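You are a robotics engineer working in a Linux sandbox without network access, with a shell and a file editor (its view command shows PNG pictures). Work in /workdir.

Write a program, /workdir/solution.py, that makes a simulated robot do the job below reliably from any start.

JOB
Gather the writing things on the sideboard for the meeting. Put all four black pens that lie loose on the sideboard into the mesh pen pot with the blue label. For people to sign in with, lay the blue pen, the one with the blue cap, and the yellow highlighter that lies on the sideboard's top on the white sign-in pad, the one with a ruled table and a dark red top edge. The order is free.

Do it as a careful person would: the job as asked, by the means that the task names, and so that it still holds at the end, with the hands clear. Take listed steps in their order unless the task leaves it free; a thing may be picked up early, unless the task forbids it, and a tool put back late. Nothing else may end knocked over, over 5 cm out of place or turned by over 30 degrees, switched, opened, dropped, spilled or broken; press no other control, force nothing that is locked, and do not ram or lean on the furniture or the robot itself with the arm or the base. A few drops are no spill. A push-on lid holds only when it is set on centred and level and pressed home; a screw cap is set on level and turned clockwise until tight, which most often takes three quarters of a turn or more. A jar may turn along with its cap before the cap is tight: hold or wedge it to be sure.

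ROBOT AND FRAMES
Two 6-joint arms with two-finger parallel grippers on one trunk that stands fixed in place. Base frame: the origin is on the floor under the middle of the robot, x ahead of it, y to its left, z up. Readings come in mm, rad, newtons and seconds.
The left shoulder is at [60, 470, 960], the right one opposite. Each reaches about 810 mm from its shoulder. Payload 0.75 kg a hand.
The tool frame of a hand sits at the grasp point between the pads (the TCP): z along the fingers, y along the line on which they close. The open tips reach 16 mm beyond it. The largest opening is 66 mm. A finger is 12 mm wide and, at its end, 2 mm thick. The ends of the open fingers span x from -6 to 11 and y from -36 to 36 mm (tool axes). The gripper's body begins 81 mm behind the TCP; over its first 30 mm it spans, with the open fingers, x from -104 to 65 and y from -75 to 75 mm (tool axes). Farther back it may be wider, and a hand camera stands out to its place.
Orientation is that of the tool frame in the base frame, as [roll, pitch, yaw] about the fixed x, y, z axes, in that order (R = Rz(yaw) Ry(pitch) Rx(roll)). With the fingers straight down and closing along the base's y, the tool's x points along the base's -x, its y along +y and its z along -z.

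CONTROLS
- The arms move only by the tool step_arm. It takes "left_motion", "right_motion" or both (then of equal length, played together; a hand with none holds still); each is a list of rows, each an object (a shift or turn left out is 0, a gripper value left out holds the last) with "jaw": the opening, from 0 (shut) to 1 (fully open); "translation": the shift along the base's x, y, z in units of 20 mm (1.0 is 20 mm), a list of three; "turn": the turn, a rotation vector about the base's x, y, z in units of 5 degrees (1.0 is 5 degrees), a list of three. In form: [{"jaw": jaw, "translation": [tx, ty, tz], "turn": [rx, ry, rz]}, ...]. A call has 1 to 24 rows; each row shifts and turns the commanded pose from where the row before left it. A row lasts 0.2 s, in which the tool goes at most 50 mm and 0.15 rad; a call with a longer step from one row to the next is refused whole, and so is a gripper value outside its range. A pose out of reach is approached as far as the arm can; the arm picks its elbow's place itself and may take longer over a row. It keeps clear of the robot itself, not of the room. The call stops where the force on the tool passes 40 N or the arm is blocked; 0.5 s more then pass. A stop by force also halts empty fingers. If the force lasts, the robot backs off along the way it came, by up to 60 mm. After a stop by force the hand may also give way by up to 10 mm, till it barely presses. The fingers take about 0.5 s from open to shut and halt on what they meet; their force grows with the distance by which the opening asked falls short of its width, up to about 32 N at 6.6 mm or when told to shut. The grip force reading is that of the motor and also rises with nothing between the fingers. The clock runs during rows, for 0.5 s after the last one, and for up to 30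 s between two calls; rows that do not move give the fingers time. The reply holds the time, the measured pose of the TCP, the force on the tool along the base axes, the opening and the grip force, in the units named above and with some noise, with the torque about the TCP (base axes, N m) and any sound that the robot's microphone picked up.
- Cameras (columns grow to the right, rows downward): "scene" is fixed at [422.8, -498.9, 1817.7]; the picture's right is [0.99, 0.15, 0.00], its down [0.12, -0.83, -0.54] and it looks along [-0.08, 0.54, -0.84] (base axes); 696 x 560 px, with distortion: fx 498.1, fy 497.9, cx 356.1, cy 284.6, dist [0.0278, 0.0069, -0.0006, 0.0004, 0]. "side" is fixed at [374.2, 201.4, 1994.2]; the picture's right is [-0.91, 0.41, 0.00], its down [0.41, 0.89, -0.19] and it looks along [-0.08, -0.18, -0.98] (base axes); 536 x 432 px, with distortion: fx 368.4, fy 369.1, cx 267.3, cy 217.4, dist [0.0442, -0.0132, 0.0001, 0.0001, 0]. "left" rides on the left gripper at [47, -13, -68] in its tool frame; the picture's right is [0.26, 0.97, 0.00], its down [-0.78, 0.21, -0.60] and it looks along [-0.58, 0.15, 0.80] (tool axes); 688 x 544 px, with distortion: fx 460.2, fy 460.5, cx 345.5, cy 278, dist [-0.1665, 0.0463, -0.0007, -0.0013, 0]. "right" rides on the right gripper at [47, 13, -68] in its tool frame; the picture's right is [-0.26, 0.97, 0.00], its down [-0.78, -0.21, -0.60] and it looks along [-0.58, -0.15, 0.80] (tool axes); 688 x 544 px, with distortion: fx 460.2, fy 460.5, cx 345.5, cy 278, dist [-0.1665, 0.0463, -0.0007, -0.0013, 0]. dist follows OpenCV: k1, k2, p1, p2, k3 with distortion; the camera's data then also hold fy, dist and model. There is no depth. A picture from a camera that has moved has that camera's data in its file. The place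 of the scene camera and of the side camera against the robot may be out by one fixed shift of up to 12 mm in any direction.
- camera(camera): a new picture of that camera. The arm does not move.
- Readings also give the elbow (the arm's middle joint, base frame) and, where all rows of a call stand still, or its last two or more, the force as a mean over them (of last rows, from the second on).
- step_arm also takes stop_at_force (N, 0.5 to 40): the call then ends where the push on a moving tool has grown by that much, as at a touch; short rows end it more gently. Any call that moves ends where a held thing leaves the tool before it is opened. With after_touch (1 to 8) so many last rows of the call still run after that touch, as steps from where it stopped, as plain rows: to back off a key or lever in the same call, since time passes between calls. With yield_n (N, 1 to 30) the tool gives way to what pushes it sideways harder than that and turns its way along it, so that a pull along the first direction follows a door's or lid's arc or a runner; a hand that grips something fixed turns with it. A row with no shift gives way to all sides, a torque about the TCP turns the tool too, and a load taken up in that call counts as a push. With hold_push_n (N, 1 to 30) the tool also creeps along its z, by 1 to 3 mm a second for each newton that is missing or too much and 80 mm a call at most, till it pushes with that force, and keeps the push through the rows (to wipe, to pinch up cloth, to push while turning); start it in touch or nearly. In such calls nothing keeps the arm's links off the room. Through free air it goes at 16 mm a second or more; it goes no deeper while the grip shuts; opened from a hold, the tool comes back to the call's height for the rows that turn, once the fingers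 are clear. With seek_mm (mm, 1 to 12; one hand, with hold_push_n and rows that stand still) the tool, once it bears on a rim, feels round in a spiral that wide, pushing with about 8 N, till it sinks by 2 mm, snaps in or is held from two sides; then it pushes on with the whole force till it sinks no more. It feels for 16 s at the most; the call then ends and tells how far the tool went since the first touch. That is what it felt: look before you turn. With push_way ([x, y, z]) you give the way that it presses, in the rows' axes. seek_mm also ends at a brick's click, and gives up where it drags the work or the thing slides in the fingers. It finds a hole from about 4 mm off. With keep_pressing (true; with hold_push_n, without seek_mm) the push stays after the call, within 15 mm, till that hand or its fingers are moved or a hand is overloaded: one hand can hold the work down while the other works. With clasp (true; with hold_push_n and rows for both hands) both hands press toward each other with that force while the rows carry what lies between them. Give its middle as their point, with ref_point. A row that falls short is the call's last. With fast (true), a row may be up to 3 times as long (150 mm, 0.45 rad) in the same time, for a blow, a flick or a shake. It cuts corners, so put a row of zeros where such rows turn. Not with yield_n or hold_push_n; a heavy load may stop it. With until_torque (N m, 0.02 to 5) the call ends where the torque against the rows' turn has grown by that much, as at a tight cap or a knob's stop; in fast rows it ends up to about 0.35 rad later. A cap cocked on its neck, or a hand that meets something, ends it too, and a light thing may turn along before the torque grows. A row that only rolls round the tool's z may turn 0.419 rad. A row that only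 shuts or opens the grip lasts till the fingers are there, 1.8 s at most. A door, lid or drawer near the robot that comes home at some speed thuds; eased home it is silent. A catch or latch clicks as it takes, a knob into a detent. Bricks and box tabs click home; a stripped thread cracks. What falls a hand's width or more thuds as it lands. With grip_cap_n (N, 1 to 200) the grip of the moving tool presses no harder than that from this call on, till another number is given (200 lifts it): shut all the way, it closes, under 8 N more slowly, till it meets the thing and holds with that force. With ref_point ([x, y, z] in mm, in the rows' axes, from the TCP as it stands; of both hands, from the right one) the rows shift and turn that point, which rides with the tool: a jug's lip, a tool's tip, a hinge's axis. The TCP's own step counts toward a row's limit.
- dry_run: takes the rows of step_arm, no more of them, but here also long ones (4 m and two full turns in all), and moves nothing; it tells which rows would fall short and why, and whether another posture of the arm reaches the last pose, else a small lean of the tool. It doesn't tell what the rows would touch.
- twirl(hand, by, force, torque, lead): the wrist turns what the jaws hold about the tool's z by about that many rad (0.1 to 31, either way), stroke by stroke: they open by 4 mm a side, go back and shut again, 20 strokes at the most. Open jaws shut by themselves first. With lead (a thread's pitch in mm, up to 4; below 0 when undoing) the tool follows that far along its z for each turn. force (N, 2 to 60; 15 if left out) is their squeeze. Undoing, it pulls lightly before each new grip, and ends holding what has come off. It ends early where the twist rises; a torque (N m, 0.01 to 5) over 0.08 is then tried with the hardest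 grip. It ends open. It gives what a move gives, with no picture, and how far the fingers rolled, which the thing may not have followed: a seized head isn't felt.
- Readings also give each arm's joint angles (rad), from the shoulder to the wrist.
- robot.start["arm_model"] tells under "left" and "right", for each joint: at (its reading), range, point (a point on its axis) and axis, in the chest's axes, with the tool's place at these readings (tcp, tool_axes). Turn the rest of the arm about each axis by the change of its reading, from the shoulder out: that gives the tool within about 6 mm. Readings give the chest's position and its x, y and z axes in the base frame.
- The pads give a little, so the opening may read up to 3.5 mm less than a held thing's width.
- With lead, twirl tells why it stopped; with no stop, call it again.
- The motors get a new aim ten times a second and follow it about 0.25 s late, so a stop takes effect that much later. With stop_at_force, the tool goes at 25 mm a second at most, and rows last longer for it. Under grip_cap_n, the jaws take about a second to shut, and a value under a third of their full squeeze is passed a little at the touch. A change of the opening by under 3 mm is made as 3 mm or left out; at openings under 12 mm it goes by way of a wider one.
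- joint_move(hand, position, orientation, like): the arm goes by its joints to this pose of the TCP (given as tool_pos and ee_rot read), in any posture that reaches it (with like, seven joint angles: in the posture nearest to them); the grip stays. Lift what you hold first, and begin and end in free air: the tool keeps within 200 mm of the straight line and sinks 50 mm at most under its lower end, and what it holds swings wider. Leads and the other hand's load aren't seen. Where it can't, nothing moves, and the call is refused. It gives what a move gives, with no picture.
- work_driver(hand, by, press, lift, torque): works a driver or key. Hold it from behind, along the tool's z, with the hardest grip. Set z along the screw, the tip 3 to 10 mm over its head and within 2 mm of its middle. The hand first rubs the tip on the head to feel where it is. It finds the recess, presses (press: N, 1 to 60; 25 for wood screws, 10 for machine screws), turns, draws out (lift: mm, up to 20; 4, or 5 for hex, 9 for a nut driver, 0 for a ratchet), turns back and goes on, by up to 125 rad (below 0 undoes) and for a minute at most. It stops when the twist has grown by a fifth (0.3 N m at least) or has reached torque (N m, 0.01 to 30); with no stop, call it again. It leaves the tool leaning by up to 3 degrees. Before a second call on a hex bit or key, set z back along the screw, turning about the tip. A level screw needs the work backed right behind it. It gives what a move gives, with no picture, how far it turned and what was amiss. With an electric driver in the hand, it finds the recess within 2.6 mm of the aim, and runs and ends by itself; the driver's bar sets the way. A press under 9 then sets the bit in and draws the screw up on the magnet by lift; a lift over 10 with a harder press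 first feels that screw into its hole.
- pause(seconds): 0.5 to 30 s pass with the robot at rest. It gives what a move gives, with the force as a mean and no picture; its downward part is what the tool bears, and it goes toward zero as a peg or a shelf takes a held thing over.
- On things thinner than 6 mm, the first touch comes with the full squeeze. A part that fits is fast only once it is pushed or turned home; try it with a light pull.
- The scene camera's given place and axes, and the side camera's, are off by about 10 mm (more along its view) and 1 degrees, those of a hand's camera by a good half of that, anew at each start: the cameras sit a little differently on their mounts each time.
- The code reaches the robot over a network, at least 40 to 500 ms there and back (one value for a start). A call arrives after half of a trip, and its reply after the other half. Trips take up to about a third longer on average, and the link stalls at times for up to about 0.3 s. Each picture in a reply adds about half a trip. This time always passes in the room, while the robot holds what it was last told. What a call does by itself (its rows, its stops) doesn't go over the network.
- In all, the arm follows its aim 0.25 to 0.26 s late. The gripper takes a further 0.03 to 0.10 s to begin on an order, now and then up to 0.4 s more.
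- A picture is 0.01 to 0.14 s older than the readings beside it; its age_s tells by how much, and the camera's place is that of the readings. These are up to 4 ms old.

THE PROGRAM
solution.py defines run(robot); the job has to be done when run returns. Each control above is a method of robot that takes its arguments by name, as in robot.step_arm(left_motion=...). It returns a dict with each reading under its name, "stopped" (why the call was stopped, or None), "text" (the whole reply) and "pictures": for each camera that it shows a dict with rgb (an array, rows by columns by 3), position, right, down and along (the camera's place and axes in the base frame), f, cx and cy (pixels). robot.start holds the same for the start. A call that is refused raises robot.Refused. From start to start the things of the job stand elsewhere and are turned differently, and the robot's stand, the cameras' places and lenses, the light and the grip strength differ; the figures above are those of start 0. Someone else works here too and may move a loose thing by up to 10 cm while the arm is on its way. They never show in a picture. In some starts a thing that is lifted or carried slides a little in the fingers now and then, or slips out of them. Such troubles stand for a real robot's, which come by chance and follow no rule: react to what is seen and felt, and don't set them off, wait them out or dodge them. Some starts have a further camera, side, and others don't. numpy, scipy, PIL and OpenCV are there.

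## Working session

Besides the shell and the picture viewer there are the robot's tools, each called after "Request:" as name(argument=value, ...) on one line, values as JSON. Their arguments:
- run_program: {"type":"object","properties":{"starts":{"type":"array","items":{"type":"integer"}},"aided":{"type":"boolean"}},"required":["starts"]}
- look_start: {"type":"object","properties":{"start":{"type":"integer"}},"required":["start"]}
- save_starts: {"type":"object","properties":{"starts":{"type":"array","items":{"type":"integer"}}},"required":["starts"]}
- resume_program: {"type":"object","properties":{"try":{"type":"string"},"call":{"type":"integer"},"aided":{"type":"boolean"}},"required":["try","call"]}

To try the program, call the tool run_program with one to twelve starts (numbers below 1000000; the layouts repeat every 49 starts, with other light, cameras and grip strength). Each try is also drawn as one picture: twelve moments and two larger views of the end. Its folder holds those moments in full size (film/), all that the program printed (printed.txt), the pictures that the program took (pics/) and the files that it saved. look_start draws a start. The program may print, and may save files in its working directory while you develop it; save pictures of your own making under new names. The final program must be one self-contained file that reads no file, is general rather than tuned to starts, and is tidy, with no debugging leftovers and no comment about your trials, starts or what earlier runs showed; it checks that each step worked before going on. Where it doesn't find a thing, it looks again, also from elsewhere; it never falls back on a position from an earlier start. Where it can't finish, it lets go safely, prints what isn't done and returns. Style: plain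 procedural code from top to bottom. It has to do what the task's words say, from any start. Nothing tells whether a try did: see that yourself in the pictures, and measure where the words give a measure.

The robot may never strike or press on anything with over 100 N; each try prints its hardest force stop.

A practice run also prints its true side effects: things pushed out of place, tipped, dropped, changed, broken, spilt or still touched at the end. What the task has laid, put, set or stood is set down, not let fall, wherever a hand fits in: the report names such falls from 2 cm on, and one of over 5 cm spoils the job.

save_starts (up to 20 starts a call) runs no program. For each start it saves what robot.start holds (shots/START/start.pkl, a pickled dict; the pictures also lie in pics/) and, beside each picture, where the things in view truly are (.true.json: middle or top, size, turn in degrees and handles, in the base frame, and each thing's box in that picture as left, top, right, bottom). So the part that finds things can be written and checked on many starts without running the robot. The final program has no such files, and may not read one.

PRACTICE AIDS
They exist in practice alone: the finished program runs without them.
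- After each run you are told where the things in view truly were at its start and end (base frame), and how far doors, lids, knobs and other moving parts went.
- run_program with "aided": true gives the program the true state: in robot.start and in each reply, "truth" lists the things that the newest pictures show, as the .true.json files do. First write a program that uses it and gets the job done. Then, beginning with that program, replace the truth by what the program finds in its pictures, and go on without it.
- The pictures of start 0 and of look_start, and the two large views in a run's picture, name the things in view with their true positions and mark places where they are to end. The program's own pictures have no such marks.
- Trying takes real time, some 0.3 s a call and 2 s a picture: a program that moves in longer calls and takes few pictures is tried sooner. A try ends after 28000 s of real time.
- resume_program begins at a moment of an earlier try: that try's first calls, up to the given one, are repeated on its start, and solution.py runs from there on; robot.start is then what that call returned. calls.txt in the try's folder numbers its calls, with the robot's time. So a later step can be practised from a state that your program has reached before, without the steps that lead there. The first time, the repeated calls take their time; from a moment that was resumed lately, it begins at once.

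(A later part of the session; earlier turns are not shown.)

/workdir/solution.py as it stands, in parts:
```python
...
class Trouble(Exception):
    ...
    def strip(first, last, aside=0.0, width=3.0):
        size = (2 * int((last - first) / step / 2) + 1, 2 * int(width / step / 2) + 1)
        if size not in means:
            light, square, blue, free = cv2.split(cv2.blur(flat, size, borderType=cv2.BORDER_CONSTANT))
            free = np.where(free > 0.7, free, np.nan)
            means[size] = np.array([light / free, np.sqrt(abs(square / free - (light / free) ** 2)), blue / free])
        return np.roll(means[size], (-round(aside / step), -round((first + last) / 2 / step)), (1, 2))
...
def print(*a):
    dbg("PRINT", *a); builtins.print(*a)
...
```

Request:
run_program(starts=[65,83,114,132,119,127,130], aided=true)

```text
start 65: the program ran to its end; ended at 459 s after 268 calls; force stops 0; side effects: none; picture: runs/019_start65/film.png
truly, at the start (base frame, mm): gel pen middle [480.0, -326.0, 905.0], turned 88.0 degrees; blue-labelled pen pot middle [400.0, -398.0, 949.0], turned -95.0 degrees; gel pen middle [469.0, -311.0, 905.0], turned 90.0 degrees; gel pen middle [449.0, -287.0, 905.0], turned 90.0 degrees; gel pen middle [463.0, -275.0, 905.0], turned 91.0 degrees; gel pen middle [397.0, -3.0, 905.0], turned -90.0 degrees; sign-in pad middle [510.0, -121.0, 904.0], turned -90.0 degrees; highlighter middle [391.0, 297.0, 908.0], turned -90.0 degrees; highlighter cap middle [343.0, 297.0, 909.0], turned -90.0 degrees; start key middle [512.0, 501.0, 919.0], slid to -0.0 (shut 0.0, open 2.0); second key middle [512.0, 520.0, 919.0], slid to -0.0 (shut 0.0, open 2.0); minute key middle [512.0, 538.0, 919.0], slid to -0.0 (shut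 0.0, open 2.0); digital timer middle [520.0, 520.0, 909.0], turned -90.0 degrees; pen cap middle [334.0, -3.0, 906.0], turned -90.0 degrees; pen cap middle [511.0, -287.0, 906.0], turned 90.0 degrees; pen cap middle [614.0, -250.0, 1015.0], turned -92.0 degrees
truly, at the end (base frame, mm): gel pen middle [405.0, -419.0, 972.0], turned -128.0 degrees; blue-labelled pen pot middle [400.0, -398.0, 949.0], turned -95.0 degrees; gel pen middle [419.0, -420.0, 978.0], turned -9.0 degrees; gel pen middle [414.0, -400.0, 969.0], turned -131.0 degrees; gel pen middle [418.0, -391.0, 971.0], turned 16.0 degrees; gel pen middle [467.0, -143.0, 913.0], turned -121.0 degrees; sign-in pad middle [511.0, -119.0, 904.0], turned -90.0 degrees; highlighter middle [488.0, -99.0, 916.0], turned -135.0 degrees; pen cap middle [373.0, -403.0, 921.0], turned -128.0 degrees; pen cap middle [379.0, -384.0, 920.0], turned -131.0 degrees; pen cap middle [393.0, -421.0, 921.0], turned -9.0 degrees; pen cap middle [386.0, -377.0, 920.0], turned 16.0 degrees; guest sign middle [577.0, -451.0, 1029.0], turned -90.0 degrees; chair sign middle [577.0, -451.0, 1014.0], turned -90.0 degrees; observer sign middle [577.0, -451.0, 998.0], turned -90.0 degrees; printed paper slip middle [417.0, -608.0, 881.0], its own corners [[400.0, -583.0, 880.0], [400.0, -633.0, 880.0], [434.0, -633.0, 880.0], [434.0, -583.0, 880.0]], 100% lying open
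truly, parts that move: start key slides from 0 (shut) to 2 (open) mm: -0 at the start, -0 to -0 on the way, -0 at the end; second key slides from 0 (shut) to 2 (open) mm: -0 at the start, -0 to -0 on the way, -0 at the end; minute key slides from 0 (shut) to 2 (open) mm: -0 at the start, -0 to -0 on the way, -0 at the end; left drawer slides from 0 (shut) to 230 (open) mm: 36 at the start, 36 to 36 on the way, 36 at the end; middle drawer slides from 0 (shut) to 230 (open) mm: 0 at the start, 0 to 0 on the way, 0 at the end
The job is done.

start 83: the program ran to its end; ended at 455 s after 268 calls; force stops 0; side effects: none; picture: runs/019_start83/film.png
truly, at the start (base frame, mm): gel pen middle [480.0, -326.0, 905.0], turned 88.0 degrees; blue-labelled pen pot middle [410.0, -400.0, 949.0], turned 8.0 degrees; gel pen middle [469.0, -311.0, 905.0], turned 90.0 degrees; gel pen middle [449.0, -287.0, 905.0], turned 90.0 degrees; gel pen middle [463.0, -275.0, 905.0], turned 91.0 degrees; gel pen middle [397.0, -3.0, 905.0], turned -90.0 degrees; sign-in pad middle [510.0, -121.0, 904.0], turned -90.0 degrees; highlighter middle [391.0, 297.0, 908.0], turned -90.0 degrees; highlighter cap middle [343.0, 297.0, 909.0], turned -90.0 degrees; start key middle [512.0, 501.0, 919.0], slid to -0.0 (shut 0.0, open 2.0); second key middle [512.0, 520.0, 919.0], slid to -0.0 (shut 0.0, open 2.0); minute key middle [512.0, 539.0, 919.0], slid to -0.0 (shut 0.0, open 2.0); pen cap middle [511.0, -287.0, 906.0], turned 90.0 degrees; pen cap middle [614.0, -250.0, 1015.0], turned -92.0 degrees; guest sign middle [577.0, -451.0, 1029.0], turned -90.0 degrees; digital timer middle [520.0, 520.0, 909.0], turned -90.0 degrees
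truly, at the end (base frame, mm): gel pen middle [423.0, -422.0, 974.0], turned 82.0 degrees; blue-labelled pen pot middle [410.0, -400.0, 949.0], turned 8.0 degrees; gel pen middle [425.0, -396.0, 970.0], turned -163.0 degrees; gel pen middle [435.0, -387.0, 977.0], turned -29.0 degrees; gel pen middle [433.0, -410.0, 977.0], turned -176.0 degrees; gel pen middle [469.0, -155.0, 913.0], turned -121.0 degrees; sign-in pad middle [512.0, -117.0, 904.0], turned -90.0 degrees; highlighter middle [491.0, -111.0, 916.0], turned -134.0 degrees; pen cap middle [393.0, -421.0, 920.0], turned 82.0 degrees; pen cap middle [388.0, -387.0, 920.0], turned -163.0 degrees; pen cap middle [406.0, -407.0, 921.0], turned -176.0 degrees; pen cap middle [409.0, -379.0, 921.0], turned -29.0 degrees; guest sign middle [577.0, -451.0, 1029.0], turned -90.0 degrees; chair sign middle [577.0, -451.0, 1014.0], turned -90.0 degrees; observer sign middle [577.0, -451.0, 998.0], turned -90.0 degrees; start key middle [512.0, 501.0, 919.0], slid to -0.0 (shut 0.0, open 2.0)
truly, parts that move: start key slides from 0 (shut) to 2 (open) mm: -0 at the start, -0 to -0 on the way, -0 at the end; second key slides from 0 (shut) to 2 (open) mm: -0 at the start, -0 to -0 on the way, -0 at the end; minute key slides from 0 (shut) to 2 (open) mm: -0 at the start, -0 to -0 on the way, -0 at the end; middle drawer slides from 0 (shut) to 230 (open) mm: 0 at the start, 0 to 0 on the way, 0 at the end
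The job is done.

start 114: the program ran to its end; ended at 499 s after 272 calls; force stops 0; side effects: none; picture: runs/019_start114/film.png
truly, at the start (base frame, mm): gel pen middle [480.0, -326.0, 905.0], turned 88.0 degrees; blue-labelled pen pot middle [400.0, -398.0, 949.0], turned -95.0 degrees; gel pen middle [469.0, -311.0, 905.0], turned 90.0 degrees; gel pen middle [449.0, -287.0, 905.0], turned 90.0 degrees; gel pen middle [463.0, -275.0, 905.0], turned 91.0 degrees; gel pen middle [397.0, -3.0, 905.0], turned -90.0 degrees; sign-in pad middle [510.0, -121.0, 904.0], turned -90.0 degrees; highlighter middle [391.0, 297.0, 908.0], turned -90.0 degrees; highlighter cap middle [343.0, 297.0, 909.0], turned -90.0 degrees; start key middle [512.0, 501.0, 919.0], slid to -0.0 (shut 0.0, open 2.0); second key middle [512.0, 520.0, 919.0], slid to -0.0 (shut 0.0, open 2.0); minute key middle [512.0, 538.0, 919.0], slid to -0.0 (shut 0.0, open 2.0); digital timer middle [520.0, 520.0, 909.0], turned -90.0 degrees; guest sign middle [577.0, -451.0, 1029.0], turned -90.0 degrees; pen cap middle [511.0, -287.0, 906.0], turned 90.0 degrees; chair sign middle [577.0, -451.0, 1014.0], turned -90.0 degrees
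truly, at the end (base frame, mm): gel pen middle [410.0, -420.0, 973.0], turned -140.0 degrees; blue-labelled pen pot middle [400.0, -398.0, 949.0], turned -95.0 degrees; gel pen middle [413.0, -401.0, 969.0], turned -42.0 degrees; gel pen middle [422.0, -415.0, 978.0], turned -34.0 degrees; gel pen middle [423.0, -393.0, 975.0], turned -42.0 degrees; gel pen middle [518.0, -178.0, 913.0], turned -91.0 degrees; sign-in pad middle [512.0, -118.0, 904.0], turned -90.0 degrees; highlighter middle [488.0, -98.0, 916.0], turned -136.0 degrees; pen cap middle [377.0, -412.0, 921.0], turned -140.0 degrees; pen cap middle [376.0, -394.0, 920.0], turned -42.0 degrees; pen cap middle [397.0, -415.0, 921.0], turned -34.0 degrees; pen cap middle [394.0, -385.0, 921.0], turned -42.0 degrees; guest sign middle [577.0, -451.0, 1029.0], turned -90.0 degrees; chair sign middle [577.0, -451.0, 1014.0], turned -90.0 degrees; start key middle [512.0, 501.0, 919.0], slid to -0.0 (shut 0.0, open 2.0); printed paper slip middle [417.0, -608.0, 881.0], its own corners [[400.0, -583.0, 880.0], [400.0, -633.0, 880.0], [434.0, -633.0, 880.0], [434.0, -583.0, 880.0]], 100% lying open
truly, parts that move: start key slides from 0 (shut) to 2 (open) mm: -0 at the start, -0 to -0 on the way, -0 at the end; second key slides from 0 (shut) to 2 (open) mm: -0 at the start, -0 to -0 on the way, -0 at the end; minute key slides from 0 (shut) to 2 (open) mm: -0 at the start, -0 to -0 on the way, -0 at the end; middle drawer slides from 0 (shut) to 230 (open) mm: 0 at the start, 0 to 0 on the way, 0 at the end
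The job is done.

start 132: the program ran to its end; ended at 469 s after 270 calls; force stops 0; side effects: none; picture: runs/019_start132/film.png
truly, at the start (base frame, mm): gel pen middle [480.0, -326.0, 905.0], turned 88.0 degrees; blue-labelled pen pot middle [410.0, -400.0, 949.0], turned 8.0 degrees; gel pen middle [469.0, -311.0, 905.0], turned 90.0 degrees; gel pen middle [449.0, -287.0, 905.0], turned 90.0 degrees; gel pen middle [463.0, -275.0, 905.0], turned 91.0 degrees; gel pen middle [397.0, -3.0, 905.0], turned -90.0 degrees; sign-in pad middle [510.0, -121.0, 904.0], turned -90.0 degrees; highlighter middle [391.0, 297.0, 908.0], turned -90.0 degrees; highlighter cap middle [343.0, 297.0, 909.0], turned -90.0 degrees; start key middle [512.0, 501.0, 919.0], slid to -0.0 (shut 0.0, open 2.0); second key middle [512.0, 520.0, 919.0], slid to -0.0 (shut 0.0, open 2.0); minute key middle [512.0, 538.0, 919.0], slid to -0.0 (shut 0.0, open 2.0); digital timer middle [520.0, 520.0, 909.0], turned -90.0 degrees; pen cap middle [511.0, -287.0, 906.0], turned 90.0 degrees; guest sign middle [577.0, -451.0, 1029.0], turned -90.0 degrees; pen cap middle [525.0, -274.0, 906.0], turned 91.0 degrees
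truly, at the end (base frame, mm): gel pen middle [426.0, -425.0, 976.0], turned -110.0 degrees; blue-labelled pen pot middle [410.0, -400.0, 949.0], turned 9.0 degrees; gel pen middle [424.0, -415.0, 977.0], turned 153.0 degrees; gel pen middle [427.0, -392.0, 971.0], turned -54.0 degrees; gel pen middle [430.0, -404.0, 973.0], turned 163.0 degrees; gel pen middle [467.0, -142.0, 913.0], turned 44.0 degrees; sign-in pad middle [513.0, -115.0, 904.0], turned -91.0 degrees; highlighter middle [494.0, -112.0, 916.0], turned -136.0 degrees; pen cap middle [397.0, -426.0, 921.0], turned -110.0 degrees; pen cap middle [398.0, -414.0, 921.0], turned 153.0 degrees; pen cap middle [392.0, -381.0, 920.0], turned -54.0 degrees; pen cap middle [400.0, -390.0, 921.0], turned 163.0 degrees; guest sign middle [577.0, -451.0, 1029.0], turned -90.0 degrees; chair sign middle [577.0, -451.0, 1014.0], turned -90.0 degrees; observer sign middle [577.0, -451.0, 998.0], turned -90.0 degrees; staff sign middle [577.0, -451.0, 983.0], turned -90.0 degrees
truly, parts that move: start key slides from 0 (shut) to 2 (open) mm: -0 at the start, -0 to -0 on the way, -0 at the end; second key slides from 0 (shut) to 2 (open) mm: -0 at the start, -0 to -0 on the way, -0 at the end; minute key slides from 0 (shut) to 2 (open) mm: -0 at the start, -0 to -0 on the way, -0 at the end; left drawer slides from 0 (shut) to 230 (open) mm: 36 at the start, 36 to 36 on the way, 36 at the end; middle drawer slides from 0 (shut) to 230 (open) mm: 0 at the start, 0 to 0 on the way, 0 at the end
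Trying again, as the blue pen or the pot has moved.
The job is done.

start 119: the program ran to its end; ended at 380 s after 211 calls; force stops 0; side effects: none; picture: runs/019_start119/film.png
truly, at the start (base frame, mm): gel pen middle [480.0, -226.0, 905.0], turned 88.0 degrees; blue-labelled pen pot middle [403.0, -342.0, 949.0], turned -117.0 degrees; gel pen middle [469.0, -211.0, 905.0], turned 90.0 degrees; gel pen middle [449.0, -187.0, 905.0], turned 90.0 degrees; gel pen middle [463.0, -175.0, 905.0], turned 91.0 degrees; gel pen middle [397.0, 97.0, 905.0], turned -90.0 degrees; sign-in pad middle [510.0, -21.0, 904.0], turned -90.0 degrees; highlighter middle [391.0, 397.0, 908.0], turned -90.0 degrees; highlighter cap middle [343.0, 397.0, 909.0], turned -90.0 degrees; start key middle [512.0, 601.0, 919.0], slid to -0.0 (shut 0.0, open 2.0); second key middle [512.0, 620.0, 919.0], slid to -0.0 (shut 0.0, open 2.0); guest sign middle [577.0, -351.0, 1029.0], turned -90.0 degrees; minute key middle [512.0, 639.0, 919.0], slid to -0.0 (shut 0.0, open 2.0); pen cap middle [511.0, -187.0, 906.0], turned 90.0 degrees; digital timer middle [520.0, 620.0, 909.0], turned -90.0 degrees; chair sign middle [577.0, -351.0, 1014.0], turned -90.0 degrees
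truly, at the end (base frame, mm): gel pen middle [422.0, -356.0, 975.0], turned -72.0 degrees; blue-labelled pen pot middle [403.0, -342.0, 949.0], turned -117.0 degrees; gel pen middle [401.0, -364.0, 972.0], turned 137.0 degrees; gel pen middle [413.0, -362.0, 979.0], turned -93.0 degrees; gel pen middle [417.0, -343.0, 970.0], turned -77.0 degrees; gel pen middle [492.0, -49.0, 913.0], turned -120.0 degrees; sign-in pad middle [510.0, -21.0, 904.0], turned -90.0 degrees; highlighter middle [514.0, -13.0, 916.0], turned -120.0 degrees; pen cap middle [377.0, -339.0, 920.0], turned 137.0 degrees; pen cap middle [391.0, -354.0, 921.0], turned -93.0 degrees; pen cap middle [384.0, -325.0, 920.0], turned -77.0 degrees; pen cap middle [402.0, -335.0, 921.0], turned -72.0 degrees; printed paper slip middle [417.0, -508.0, 881.0], its own corners [[400.0, -483.0, 880.0], [400.0, -533.0, 880.0], [434.0, -533.0, 880.0], [434.0, -483.0, 880.0]], 100% lying open; guest sign middle [577.0, -351.0, 1029.0], turned -90.0 degrees; chair sign middle [577.0, -351.0, 1014.0], turned -90.0 degrees; start key middle [512.0, 601.0, 919.0], slid to -0.0 (shut 0.0, open 2.0)
truly, parts that move: start key slides from 0 (shut) to 2 (open) mm: -0 at the start, -0 to -0 on the way, -0 at the end; second key slides from 0 (shut) to 2 (open) mm: -0 at the start, -0 to -0 on the way, -0 at the end; minute key slides from 0 (shut) to 2 (open) mm: -0 at the start, -0 to -0 on the way, -0 at the end; middle drawer slides from 0 (shut) to 230 (open) mm: 0 at the start, 0 to 0 on the way, 0 at the end
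The job is done.

start 127: the program ran to its end; ended at 449 s after 250 calls; force stops 0; side effects: none; picture: runs/019_start127/film.png
truly, at the start (base frame, mm): gel pen middle [530.0, -276.0, 905.0], turned 88.0 degrees; blue-labelled pen pot middle [454.0, -355.0, 949.0], turned 110.0 degrees; gel pen middle [519.0, -261.0, 905.0], turned 90.0 degrees; gel pen middle [499.0, -237.0, 905.0], turned 90.0 degrees; gel pen middle [513.0, -225.0, 905.0], turned 91.0 degrees; gel pen middle [447.0, 47.0, 905.0], turned -90.0 degrees; sign-in pad middle [560.0, -71.0, 904.0], turned -90.0 degrees; highlighter middle [441.0, 347.0, 908.0], turned -90.0 degrees; highlighter cap middle [393.0, 347.0, 909.0], turned -90.0 degrees; start key middle [562.0, 551.0, 919.0], slid to -0.0 (shut 0.0, open 2.0); second key middle [562.0, 570.0, 919.0], slid to -0.0 (shut 0.0, open 2.0); pen cap middle [384.0, 47.0, 906.0], turned -90.0 degrees; minute key middle [562.0, 589.0, 919.0], slid to -0.0 (shut 0.0, open 2.0); pen cap middle [561.0, -237.0, 906.0], turned 90.0 degrees; digital timer middle [570.0, 570.0, 909.0], turned -90.0 degrees; pen cap middle [575.0, -224.0, 906.0], turned 91.0 degrees
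truly, at the end (base frame, mm): gel pen middle [474.0, -348.0, 972.0], turned -48.0 degrees; blue-labelled pen pot middle [454.0, -355.0, 949.0], turned 110.0 degrees; gel pen middle [468.0, -357.0, 970.0], turned -96.0 degrees; gel pen middle [466.0, -377.0, 974.0], turned -31.0 degrees; gel pen middle [456.0, -371.0, 973.0], turned 179.0 degrees; gel pen middle [567.0, -126.0, 913.0], turned -90.0 degrees; sign-in pad middle [560.0, -71.0, 904.0], turned -90.0 degrees; highlighter middle [514.0, -51.0, 916.0], turned -135.0 degrees; pen cap middle [433.0, -374.0, 921.0], turned -31.0 degrees; pen cap middle [428.0, -352.0, 921.0], turned 179.0 degrees; pen cap middle [433.0, -341.0, 920.0], turned -96.0 degrees; pen cap middle [443.0, -332.0, 920.0], turned -48.0 degrees; printed paper slip middle [467.0, -558.0, 881.0], its own corners [[450.0, -533.0, 880.0], [450.0, -583.0, 880.0], [484.0, -583.0, 880.0], [484.0, -533.0, 880.0]], 100% lying open; guest sign middle [627.0, -401.0, 1029.0], turned -90.0 degrees; chair sign middle [627.0, -401.0, 1014.0], turned -90.0 degrees; start key middle [562.0, 551.0, 919.0], slid to -0.0 (shut 0.0, open 2.0)
truly, parts that move: start key slides from 0 (shut) to 2 (open) mm: -0 at the start, -0 to -0 on the way, -0 at the end; second key slides from 0 (shut) to 2 (open) mm: -0 at the start, -0 to -0 on the way, -0 at the end; minute key slides from 0 (shut) to 2 (open) mm: -0 at the start, -0 to -0 on the way, -0 at the end; middle drawer slides from 0 (shut) to 230 (open) mm: 0 at the start, 0 to 0 on the way, 0 at the end
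The job is done.

start 130: the program ran to its end; ended at 389 s after 229 calls; force stops 0; side effects: none; picture: runs/019_start130/film.png
truly, at the start (base frame, mm): gel pen middle [530.0, -276.0, 905.0], turned 88.0 degrees; blue-labelled pen pot middle [443.0, -364.0, 949.0], turned -7.0 degrees; gel pen middle [519.0, -261.0, 905.0], turned 90.0 degrees; gel pen middle [499.0, -237.0, 905.0], turned 90.0 degrees; gel pen middle [513.0, -225.0, 905.0], turned 91.0 degrees; gel pen middle [447.0, 47.0, 905.0], turned -90.0 degrees; sign-in pad middle [560.0, -71.0, 904.0], turned -90.0 degrees; highlighter middle [441.0, 347.0, 908.0], turned -90.0 degrees; highlighter cap middle [393.0, 347.0, 909.0], turned -90.0 degrees; start key middle [562.0, 551.0, 919.0], slid to -0.0 (shut 0.0, open 2.0); pen cap middle [384.0, 47.0, 906.0], turned -90.0 degrees; second key middle [562.0, 570.0, 919.0], slid to -0.0 (shut 0.0, open 2.0); minute key middle [562.0, 589.0, 919.0], slid to -0.0 (shut 0.0, open 2.0); pen cap middle [561.0, -237.0, 906.0], turned 90.0 degrees; digital timer middle [570.0, 570.0, 909.0], turned -90.0 degrees; pen cap middle [575.0, -224.0, 906.0], turned 91.0 degrees
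truly, at the end (base frame, mm): gel pen middle [455.0, -375.0, 971.0], turned 16.0 degrees; blue-labelled pen pot middle [443.0, -364.0, 949.0], turned -7.0 degrees; gel pen middle [457.0, -364.0, 970.0], turned -50.0 degrees; gel pen middle [451.0, -386.0, 973.0], turned -119.0 degrees; gel pen middle [467.0, -356.0, 975.0], turned -150.0 degrees; gel pen middle [566.0, -107.0, 913.0], turned -90.0 degrees; sign-in pad middle [560.0, -72.0, 904.0], turned -90.0 degrees; highlighter middle [518.0, -40.0, 916.0], turned -120.0 degrees; pen cap middle [418.0, -375.0, 921.0], turned -119.0 degrees; pen cap middle [421.0, -362.0, 920.0], turned 16.0 degrees; pen cap middle [422.0, -350.0, 920.0], turned -50.0 degrees; pen cap middle [440.0, -340.0, 921.0], turned -150.0 degrees; printed paper slip middle [467.0, -558.0, 881.0], its own corners [[450.0, -533.0, 880.0], [450.0, -583.0, 880.0], [484.0, -583.0, 880.0], [484.0, -533.0, 880.0]], 100% lying open; guest sign middle [627.0, -401.0, 1029.0], turned -90.0 degrees; chair sign middle [627.0, -401.0, 1014.0], turned -90.0 degrees
truly, parts that move: start key slides from 0 (shut) to 2 (open) mm: -0 at the start, -0 to -0 on the way, -0 at the end; second key slides from 0 (shut) to 2 (open) mm: -0 at the start, -0 to -0 on the way, -0 at the end; minute key slides from 0 (shut) to 2 (open) mm: -0 at the start, -0 to -0 on the way, -0 at the end; middle drawer slides from 0 (shut) to 230 (open) mm: 0 at the start, 0 to 0 on the way, 0 at the end
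The job is done.
```

```bash
cd /workdir && for s in 83 132; do echo == $s; grep -v "   pots" runs/019_start$s/out.txt | awk '/PLAN \(.left., .highl/{f=1} f' | cut -c1-190; done
```

```text
== 83
[223 t370] PLAN ('left', 'highl 1.00 [-119.8  419.9    8. ] 1', 'pad', 'highl 1.00 [-21.8  13.9  16. ] -45', 0.61, 66, array([ 0., 45.,  0.]))
[225 t379]    move right [-253.9 -331.9  300. ] err [ 1.4  0.3 -0.3] dq [-2  4 -2  4 -1 -3] F [ -8  -1 -14] open 66.0
[226 t383]    move left [-196.7  407.4   72. ] err [ 0.1  0.4 -0.5] dq [ 1  1  1  1 -1 -4] F [ 10 -11   2] open 66.0
[227 t383]   notice left highl 1.00 [-121.9  423.9    8. ] 0 known 2
[228 t385]    jaw left 26.0 26.0 0.1
[229 t386]    move left [-124.9  423.9   45.6] err [-0.5 -0.8  0. ] dq [-2  0 -2 -7  1  1] F [-2 -2  6] open 26.0
[230 t387]    move left [-124.9  423.9   36.6] err [-0.8 -0.3 -0.4] dq [ 1 -2  1 -7 -4  4] F [-1 -2  6] open 26.0
[231 t388]    move left [-124.9  423.9   28.6] err [-1.1 -1.1 -0.1] dq [ -8   0   3  10   4 -14] F [2 1 6] open 26.0
[232 t388]       TRUE eraser [ -66  521 -143] y-70 t0
[232 t390]    move left [-124.9  423.9   14.1] err [-0.9 -0.6  0.3] dq [-2 -4  5  9 -4 -8] F [-6  4  5] open 26.1
[233 t391]    jaw left 0 14.5 27.5
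[234 t391]       TRUE highlighter [-119  416   32] y-90 t90; highlighter ca [-167  416   32] y-90 t90
[234 t393]    move left [-125.8  422.8   39.4] err [ 0.2 -0.4 -0.7] dq [-1  3  0  6 -1 -5] F [  2  -1 -10] open 14.5
[235 t393]       TRUE highlighter [-19  10  45] y-134 t90; highlighter ca [-53  43  45] y-134 t90
[235 t396]    move left [-23.9  16.1  51.6] err [0.4 0.7 0.9] dq [ 0 -2  2  6  0 -4] F [-18  26  -4] open 14.5
[236 t396]       TRUE highlighter [-19   9  32] y-134 t89; highlighter ca [-53  43  33] y-134 t89
[236 t398]    move left [-23.9  16.1  40.6] err [ 0.5 -0.4 -0.6] dq [ 0  4 -5  2  1 -1] F [ 3 -4  4] open 14.5
[237 t398]       TRUE highlighter [-18  10  23] y-134 t89; highlighter ca [-53  44  23] y-134 t89
[237 t399]    move left [-23.9  16.1  31.6] err [ 1.   1.  -1.1] dq [ 0  1  0  8  1 -7] F [ 12 -18   2] open 14.5
[238 t399]       TRUE highlighter [-19  10  17] y-134 t90; highlighter ca [-53  43  17] y-134 t90
[238 t401]    move left [-23.9  16.1  23.1] err [0.4 0.3 0.8] dq [ 0 -2  3  3 -3 -7] F [-14  20   2] open 14.5
[239 t402]    jaw left 24.0 24.5 0.2
[240 t404]    move left [-24.8  15.6  69.1] err [-0.2 -0.6  0.4] dq [ 0  0  1 -4 -3  1] F [ 1 -2 -8] open 24.5
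[241 t405]    move left [-91.1  67.7  65.7] err [0.8 0.3 0.3] dq [ 1  2 -6 -1  6  5] F [ 14 -21   0] open 65.5
[242 t405]   notice left highl 1.00 [-13.    6.5  16. ] -44 known 2
[242 t405] PLAN ('right', 'blue  1.01 [-114.6  118.3    4.7] 180', 'pad', 'blue  1.01 [-40.6 -35.2  12.7] 150', 0.49, 70, array([180.,  15.,   0.]))
[243 t412]    move left [-253.9  608.1  300. ] err [ 0.9 -0.5  0.1] dq [-3  3 -2  0 -1 -2] F [11 -1 10] open 65.5
[244 t417]    move right [-186.2  129.8   82.3] err [-0.9  0.4  0.5] dq [  1   4 -10   3  10  -3] F [-10 -24  -6] open 66.0
[245 t417]   notice right highl 1.00 [-27.   18.7  16. ] -44|blue  1.03 [-112.5  117.7    4.7] 180 known 2
[246 t420]    jaw right 15.100000000000001 14.7 0.1
[247 t421]    move right [-115.1  119.8   66. ] err [-0.4  0.4  0.2] dq [ 1  1 -2  0  1  1] F [-16 -29  -8] open 14.7
[248 t422]    move right [-115.1  119.8   46.7] err [ 0.2 -0.  -0.3] dq [ 0  2 -2 -2  2  2] F [18 32  5] open 14.7
[249 t423]    move right [-115.1  119.8   37.7] err [-0.1 -0.3 -0.8] dq [-2 -2  5  4 -4  0] F [18 32  4] open 14.7
[250 t425]    move right [-115.1  119.8   29.7] err [-0.3 -0.2 -1.3] dq [ 0 -2  7  1 -6  0] F [2 3 6] open 14.7
[251 t426]    move right [-115.1  119.8   15.2] err [-0.   0.9  2.1] dq [ 0 -5  3  1 -6 -5] F [2 5 8] open 14.4
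[252 t426]       TRUE gel pen [-113  122    5] y-91 t90
[252 t427]    jaw right 0 8.5 27.8
[253 t427]       TRUE gel pen [-113  121   30] y-91 t90
[253 t429]    move right [-114.7  120.3   41.7] err [-0.5 -0.2 -0.4] dq [ 1  0  2 -1  0  0] F [  0  -3 -11] open 8.5
[254 t429]       TRUE gel pen [-113  121   51] y-91 t90
[254 t430]    move right [-115.2  120.1   66. ] err [ 0.1  0.1 -3.6] dq [  0  -3  17   1 -16  -1] F [-10 -19  -5] open 8.5
[255 t430]       TRUE gel pen [-41 -34  53] y-121 t89
[255 t432]    move right [-42.8 -33.9  66. ] err [ 0.1 -0.2  0.4] dq [0 0 0 0 1 4] F [18 18  2] open 8.5
[256 t432]       TRUE gel pen [-41 -34  41] y-121 t90
[256 t434]    move right [-42.8 -33.9  52.7] err [-0.5 -0.1  1.5] dq [ 0 -6  5  0 -3  4] F [4 4 6] open 8.5
[257 t434]       TRUE gel pen [-41 -34  29] y-121 t90
[257 t435]    move right [-42.8 -33.9  41.7] err [-0.5 -0.1  0.8] dq [ 1 -5  6 -1 -5  2] F [4 4 7] open 8.5
[258 t435]       TRUE gel pen [-41 -34  19] y-121 t89
[258 t436]    move right [-42.8 -33.9  32.7] err [ 0.2 -0.6 -0.7] dq [ 0  0  3 -2 -2  1] F [-4 -2  2] open 8.5
[259 t436]       TRUE gel pen [-40 -33  13] y-121 t90
[259 t437]    move right [-42.8 -33.9  24.2] err [0.9 0.2 1.9] dq [  0   3 -12  -2  11   2] F [ 7  6 10] open 8.5
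[260 t439]    jaw right 17.4 17.7 0.6
[261 t440]    move right [-42.  -33.7  70.2] err [-0.4  0.3 -0.7] dq [ 1  0  2 -1 -1 -5] F [ -2  -1 -10] open 17.5
[262 t442]    move right [-77.4  -0.4 104.5] err [ 0.8 -1.4  0.2] dq [ -4  -1   0   3   2 -10] F [-20 -19 -10] open 65.9
[263 t442]   notice right highl 1.00 [-17.8   8.7  16. ] -44|blue  1.02 [-41.8 -33.5  12.7] 149 known 2
[263 t442] PLAN None
[264 t446]    move right [-139.2 -176.4  173.8] err [-0.   0.1 -0.5] dq [ 1 -1  3 -2 -4  3] F [15 10  9] open 65.9
[265 t446]   notice right  known 2
[266 t449]    move right [-148.    43.6  155.7] err [-0.6 -0.3  0.7] dq [-1  0 -3  5  6  3] F [-10 -18  -8] open 65.9
[267 t449]   notice right highl 1.00 [-19.4  11.9  16. ] -44|blue  1.17 [-38.7 -33.3  12.7] 149 known 2
[267 t449] PLAN None
[268 t455]    move right [-253.9 -331.9  300. ] err [ 1.7  0.6 -0.9] dq [ 6  3  1 -5 -5  4] F [10  4 11] open 65.9
[268 t455] PRINT The job is done.
== 132
[223 t378] PLAN ('left', 'highl 1.00 [-121.6  418.6    8. ] 0', 'pad', 'highl 1.00 [-19.5  15.5  16. ] -46', 0.61, 66, array([ 0., 45.,  0.]))
[225 t386]    move right [-256.9 -323.1  300.1] err [ 0.1  0.2 -0.3] dq [ 1 -1  2  0 -3 -1] F [ -9  -1 -15] open 65.9
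[226 t390]    move left [-198.8  408.2   72.7] err [-0.   0.9  0.2] dq [ 3 -4  3 -1 -3 -1] F [10 -8  0] open 65.9
[227 t390]   notice left highl 1.00 [-122.   421.3    8. ] 0 known 2
[228 t392]    jaw left 26.0 26.0 0.0
[229 t394]    move left [-125.1  421.3   45.6] err [-1.3  0.1 -0.9] dq [  3  -4   3 -15  -7  14] F [-2 -2  7] open 26.0
[230 t395]    move left [-125.1  421.3   36.6] err [-0.7 -0.4 -0.2] dq [-3  0  1  0  1 -2] F [1 0 7] open 26.0
[231 t396]    move left [-125.1  421.3   28.6] err [-0.8 -0.2 -0.3] dq [ 0 -2  2 -2 -3  4] F [-1 -1  8] open 26.0
[232 t396]       TRUE eraser [ -66  521 -143] y-70 t0
[232 t398]    move left [-125.1  421.3   14.1] err [-0.5  0.6  0.6] dq [ 1 -5  4  4 -2 -8] F [-3 -1 10] open 26.0
[233 t399]    jaw left 0 14.5 32.5
[234 t399]       TRUE highlighter [-119  416   32] y-90 t90; highlighter ca [-167  417   32] y-90 t90
[234 t401]    move left [-125.5  421.4   39.7] err [ 0.2 -0.9 -1.4] dq [-1  6 -2 -1 -1  2] F [  2   0 -10] open 14.5
[235 t401]       TRUE highlighter [-17  12  42] y-136 t90; highlighter ca [-50  46  42] y-136 t90
[235 t405]    move left [-21.7  17.7  51.6] err [ 0.3  1.6 -0.3] dq [ 1 -8 16  5 -9 -3] F [-18  24  -4] open 14.5
[236 t405]       TRUE highlighter [-17  11  30] y-136 t90; highlighter ca [-50  46  30] y-136 t90
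[236 t406]    move left [-21.7  17.7  40.6] err [ 0.2  0.5 -1.4] dq [  0  -4  14   4 -13  -1] F [ 3 -4  6] open 14.5
[237 t406]       TRUE highlighter [-18  11  21] y-136 t89; highlighter ca [-51  46  21] y-136 t89
[237 t408]    move left [-21.7  17.7  31.6] err [-0.6  0.7 -1.9] dq [ 0 -1  6  1  0  1] F [-10  14   1] open 14.5
[238 t408]       TRUE highlighter [-17  10  16] y-136 t90; highlighter ca [-50  45  17] y-136 t90
[238 t409]    move left [-21.7  17.7  23.1] err [0.8 0.1 2.4] dq [-1  1 -9  7  8 -6] F [-2  2  6] open 14.5
[239 t410]    jaw left 24.0 24.4 0.0
[240 t412]    move left [-18.9  16.7  70. ] err [ 1.5 -1.9 12.5] dq [ -1   1 -34   2  13  -1] F [ 18 -24   4] open 24.4
[241 t414]    move left [-87.5  71.2  66.3] err [ 0.2  0.6 -4.5] dq [ 1  5  4 -1 -3 -4] F [ 15 -21   0] open 65.7
[242 t414]   notice left highl 1.00 [-9.9  5.6 16. ] -46 known 2
[242 t414] PLAN ('right', 'blue  0.26 [-110.   116.6    4.7] -175', 'pad', 'blue  0.26 [-41.  -22.1  12.7] 134', 0.32, 70, array([180.,  15.,   0.]))
[243 t421]    move left [-256.9  616.9  300.1] err [ 0.2 -0.8 -1.8] dq [-7  0  7  3 -2 -1] F [11  0  8] open 65.7
[244 t426]    move right [-182.5  122.2   82.1] err [-1.  -0.1  0.8] dq [-1 -2  0  6  2  3] F [-10 -24  -6] open 65.9
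[245 t426]   notice right blue  0.88 [-109.4  133.5    4.7] 176 known 2
[245 t426] PRINT Trying again, as the blue pen or the pot has moved.
[245 t426] PLAN ('right', 'blue  0.88 [-109.4  133.5    4.7] 176', 'pad', 'blue  0.88 [-39.9 -22.3  12.7] 134', 0.59, 70, array([180.,  22.,   0.]))
[246 t429]    move right [-189.3  149.9   73.6] err [0.  0.5 0.3] dq [ 0  2 -4  1  2 -2] F [ -9 -30  -7] open 65.9
[247 t429]   notice right blue  0.84 [-110.1  133.7    4.7] 176 known 2
[248 t431]    jaw right 19.4 19.5 0.0
[249 t433]    move right [-113.6  133.9   66.1] err [-0.1 -0.9  0.5] dq [-1 -6  9  1 -4 -2] F [-16 -29  -6] open 19.5
[250 t434]    move right [-113.6  133.9   47.1] err [0.3 1.1 1.9] dq [ 0 -1 -4  0 -1 -4] F [17 32  4] open 19.5
[251 t436]    move right [-113.6  133.9   38.1] err [ 0.  -0.6 -3.6] dq [ -1  -1  14  -1 -11   2] F [-10 -22  -2] open 19.5
[252 t437]    move right [-113.6  133.9   30.1] err [0.1 1.  0.9] dq [ 1  3 -9 -2  4  3] F [3 5 7] open 19.5
[253 t438]    move right [-113.6  133.9   15.6] err [0.9 0.8 3.2] dq [ 2 -1 -6 -9  2  2] F [ 8 21 16] open 18.9
[254 t439]    jaw right 0 8.4 32.7
[255 t439]       TRUE gel pen [-111  137   33] y86 t90
[255 t441]    move right [-112.1  135.6   43.6] err [-0.3  1.1  1.5] dq [  0   7 -19   6  13  -4] F [ 1  2 -8] open 8.4
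[256 t441]       TRUE gel pen [-111  137   53] y86 t89
[256 t442]    move right [-112.4  136.7   66.1] err [-0.3  0.7 -0.5] dq [ 0  1 -1  4 -2 -5] F [-14 -30  -8] open 8.4
[257 t442]       TRUE gel pen [-41 -20  52] y44 t89
[257 t445]    move right [-42.3 -19.8  66.1] err [ 0.6  0.8 -1. ] dq [  0  11 -15   0  11  -2] F [18 22  1] open 8.4
[258 t445]       TRUE gel pen [-41 -22  36] y44 t89
[258 t446]    move right [-42.3 -19.8  53.1] err [ 0.9 -0.8 -3.7] dq [-2  6  2 -1 -3  2] F [12 12  2] open 8.4
[259 t446]       TRUE gel pen [-41 -22  30] y44 t89
[259 t447]    move right [-42.3 -19.8  42.1] err [ 0.1 -0.9  0.9] dq [-1 -3  2  0  0 -4] F [15 17  1] open 8.4
[260 t447]       TRUE gel pen [-42 -20  21] y43 t89
[260 t449]    move right [-42.3 -19.8  33.1] err [-0.   0.3  1.1] dq [ 0  0 -4  1  3  3] F [4 4 5] open 8.4
[261 t449]       TRUE gel pen [-42 -20  14] y43 t89
[261 t450]    move right [-42.3 -19.8  24.6] err [-0.2  0.2  2. ] dq [ 1 -4  0 -2  1  7] F [4 5 8] open 8.4
[262 t451]    jaw right 17.4 17.6 0.2
[263 t453]    move right [-42.3 -19.6  70.9] err [-0.3  0.8 -1.2] dq [ 1  3 -2  2  0 -8] F [-2 -2 -9] open 17.4
[264 t455]    move right [-66.   21.3 104.4] err [ 0.6 -1.  -0.4] dq [-1 -2  4 -3 -2 -2] F [-23 -23 -11] open 65.9
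[265 t455]   notice right highl 1.00 [-13.9   8.   16. ] -46|blue  0.90 [-38.5 -23.6  12.7] 133 known 2
[265 t455] PLAN None
[266 t459]    move right [-139.6 -176.3  173.6] err [-1.3  0.3 -0.7] dq [ 2 -4  7  1 -4  2] F [15 10  7] open 65.9
[267 t459]   notice right  known 2
[268 t463]    move right [-148.4   43.7  155.4] err [-0.  -0.1 -0.2] dq [-2  0  1  6  0 -2] F [-13 -21 -11] open 65.9
[269 t463]   notice right highl 1.00 [-15.3  11.5  16. ] -46|blue  0.93 [-70.7  11.1  12.7] -46 known 2
[269 t463] PLAN None
[270 t468]    move right [-256.9 -323.1  300.1] err [0.7 0.1 0.3] dq [ 3  3 -3 -4  1  1] F [10  3 11] open 65.9
[270 t468] PRINT The job is done.
```

```bash
cd /workdir && cp -r src /tmp/src_019 && cat > final.sh <<'E'
#!/bin/bash
cd /workdir; python - <<'P'
import glob
open('solution.py','w').write('\n\n\n'.join(open(f).read().strip('\n') for f in sorted(glob.glob('src/[a-y]_*.py')))+'\n')
P
python -m py_compile solution.py
E
chmod +x final.sh && ./final.sh && wc solution.py && (python -m pyflakes solution.py 2>&1 | head) ; awk 'length>120{print FILENAME": "FNR": "length}' src/[a-y]_*.py; python - <<'E'
import ast,re,collections
s=open('/workdir/solution.py').read(); t=ast.parse(s)
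names=collections.Counter(n.id for n in ast.walk(t) if isinstance(n,ast.Name) and isinstance(n.ctx,ast.Load))
for n in t.body:
    if isinstance(n,(ast.FunctionDef,ast.ClassDef)) and not names[n.name]: print('unused',n.name)
    if isinstance(n,ast.Assign):
        for x in ast.walk(n.targets[0]):
            if isinstance(x,ast.Name) and not names[x.id]: print('unused',x.id)
    if isinstance(n,ast.FunctionDef):
        st={x.id for x in ast.walk(n) if isinstance(x,ast.Name) and isinstance(x.ctx,ast.Store)}|{a.arg for a in n.args.args}
        ld={x.id for x in ast.walk(n) if isinstance(x,ast.Name) and isinstance(x.ctx,ast.Load)}
        if st-ld-{'_'}: print(n.name,'unused locals',st-ld-{'_'})
        glob={m.name for m in t.body if isinstance(m,ast.FunctionDef)}
        if st&glob: print(n.name,'shadows',st&glob)
print(re.findall(r'open\(|truth|pickle|imwrite|dbg',s))
E
```

```text
 1431  8989 69707 solution.py
python3.13: No module named pyflakes
src/a_geom.py: 58: 124
src/a_geom.py: 193: 121
src/b_pad.py: 21: 125
src/b_pad.py: 60: 123
src/b_pad.py: 69: 121
src/c_move.py: 25: 121
src/c_move.py: 28: 123
src/c_move.py: 33: 123
src/e_find.py: 68: 122
src/e_find.py: 91: 129
src/e_find.py: 117: 122
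src/e_find.py: 141: 128
src/e_find.py: 195: 122
src/e_find.py: 208: 124
src/g_plan.py: 47: 122
src/g_plan.py: 53: 123
src/g_plan.py: 72: 124
src/g_plan.py: 92: 121
src/g_plan.py: 108: 121
src/g_plan.py: 118: 121
src/h_act.py: 56: 122
src/h_act.py: 83: 135
src/h_act.py: 120: 131
src/y_main.py: 53: 125
inverse shadows {'rest'}
finger_pieces shadows {'opening'}
hand_points shadows {'opening'}
unused run
[]
```

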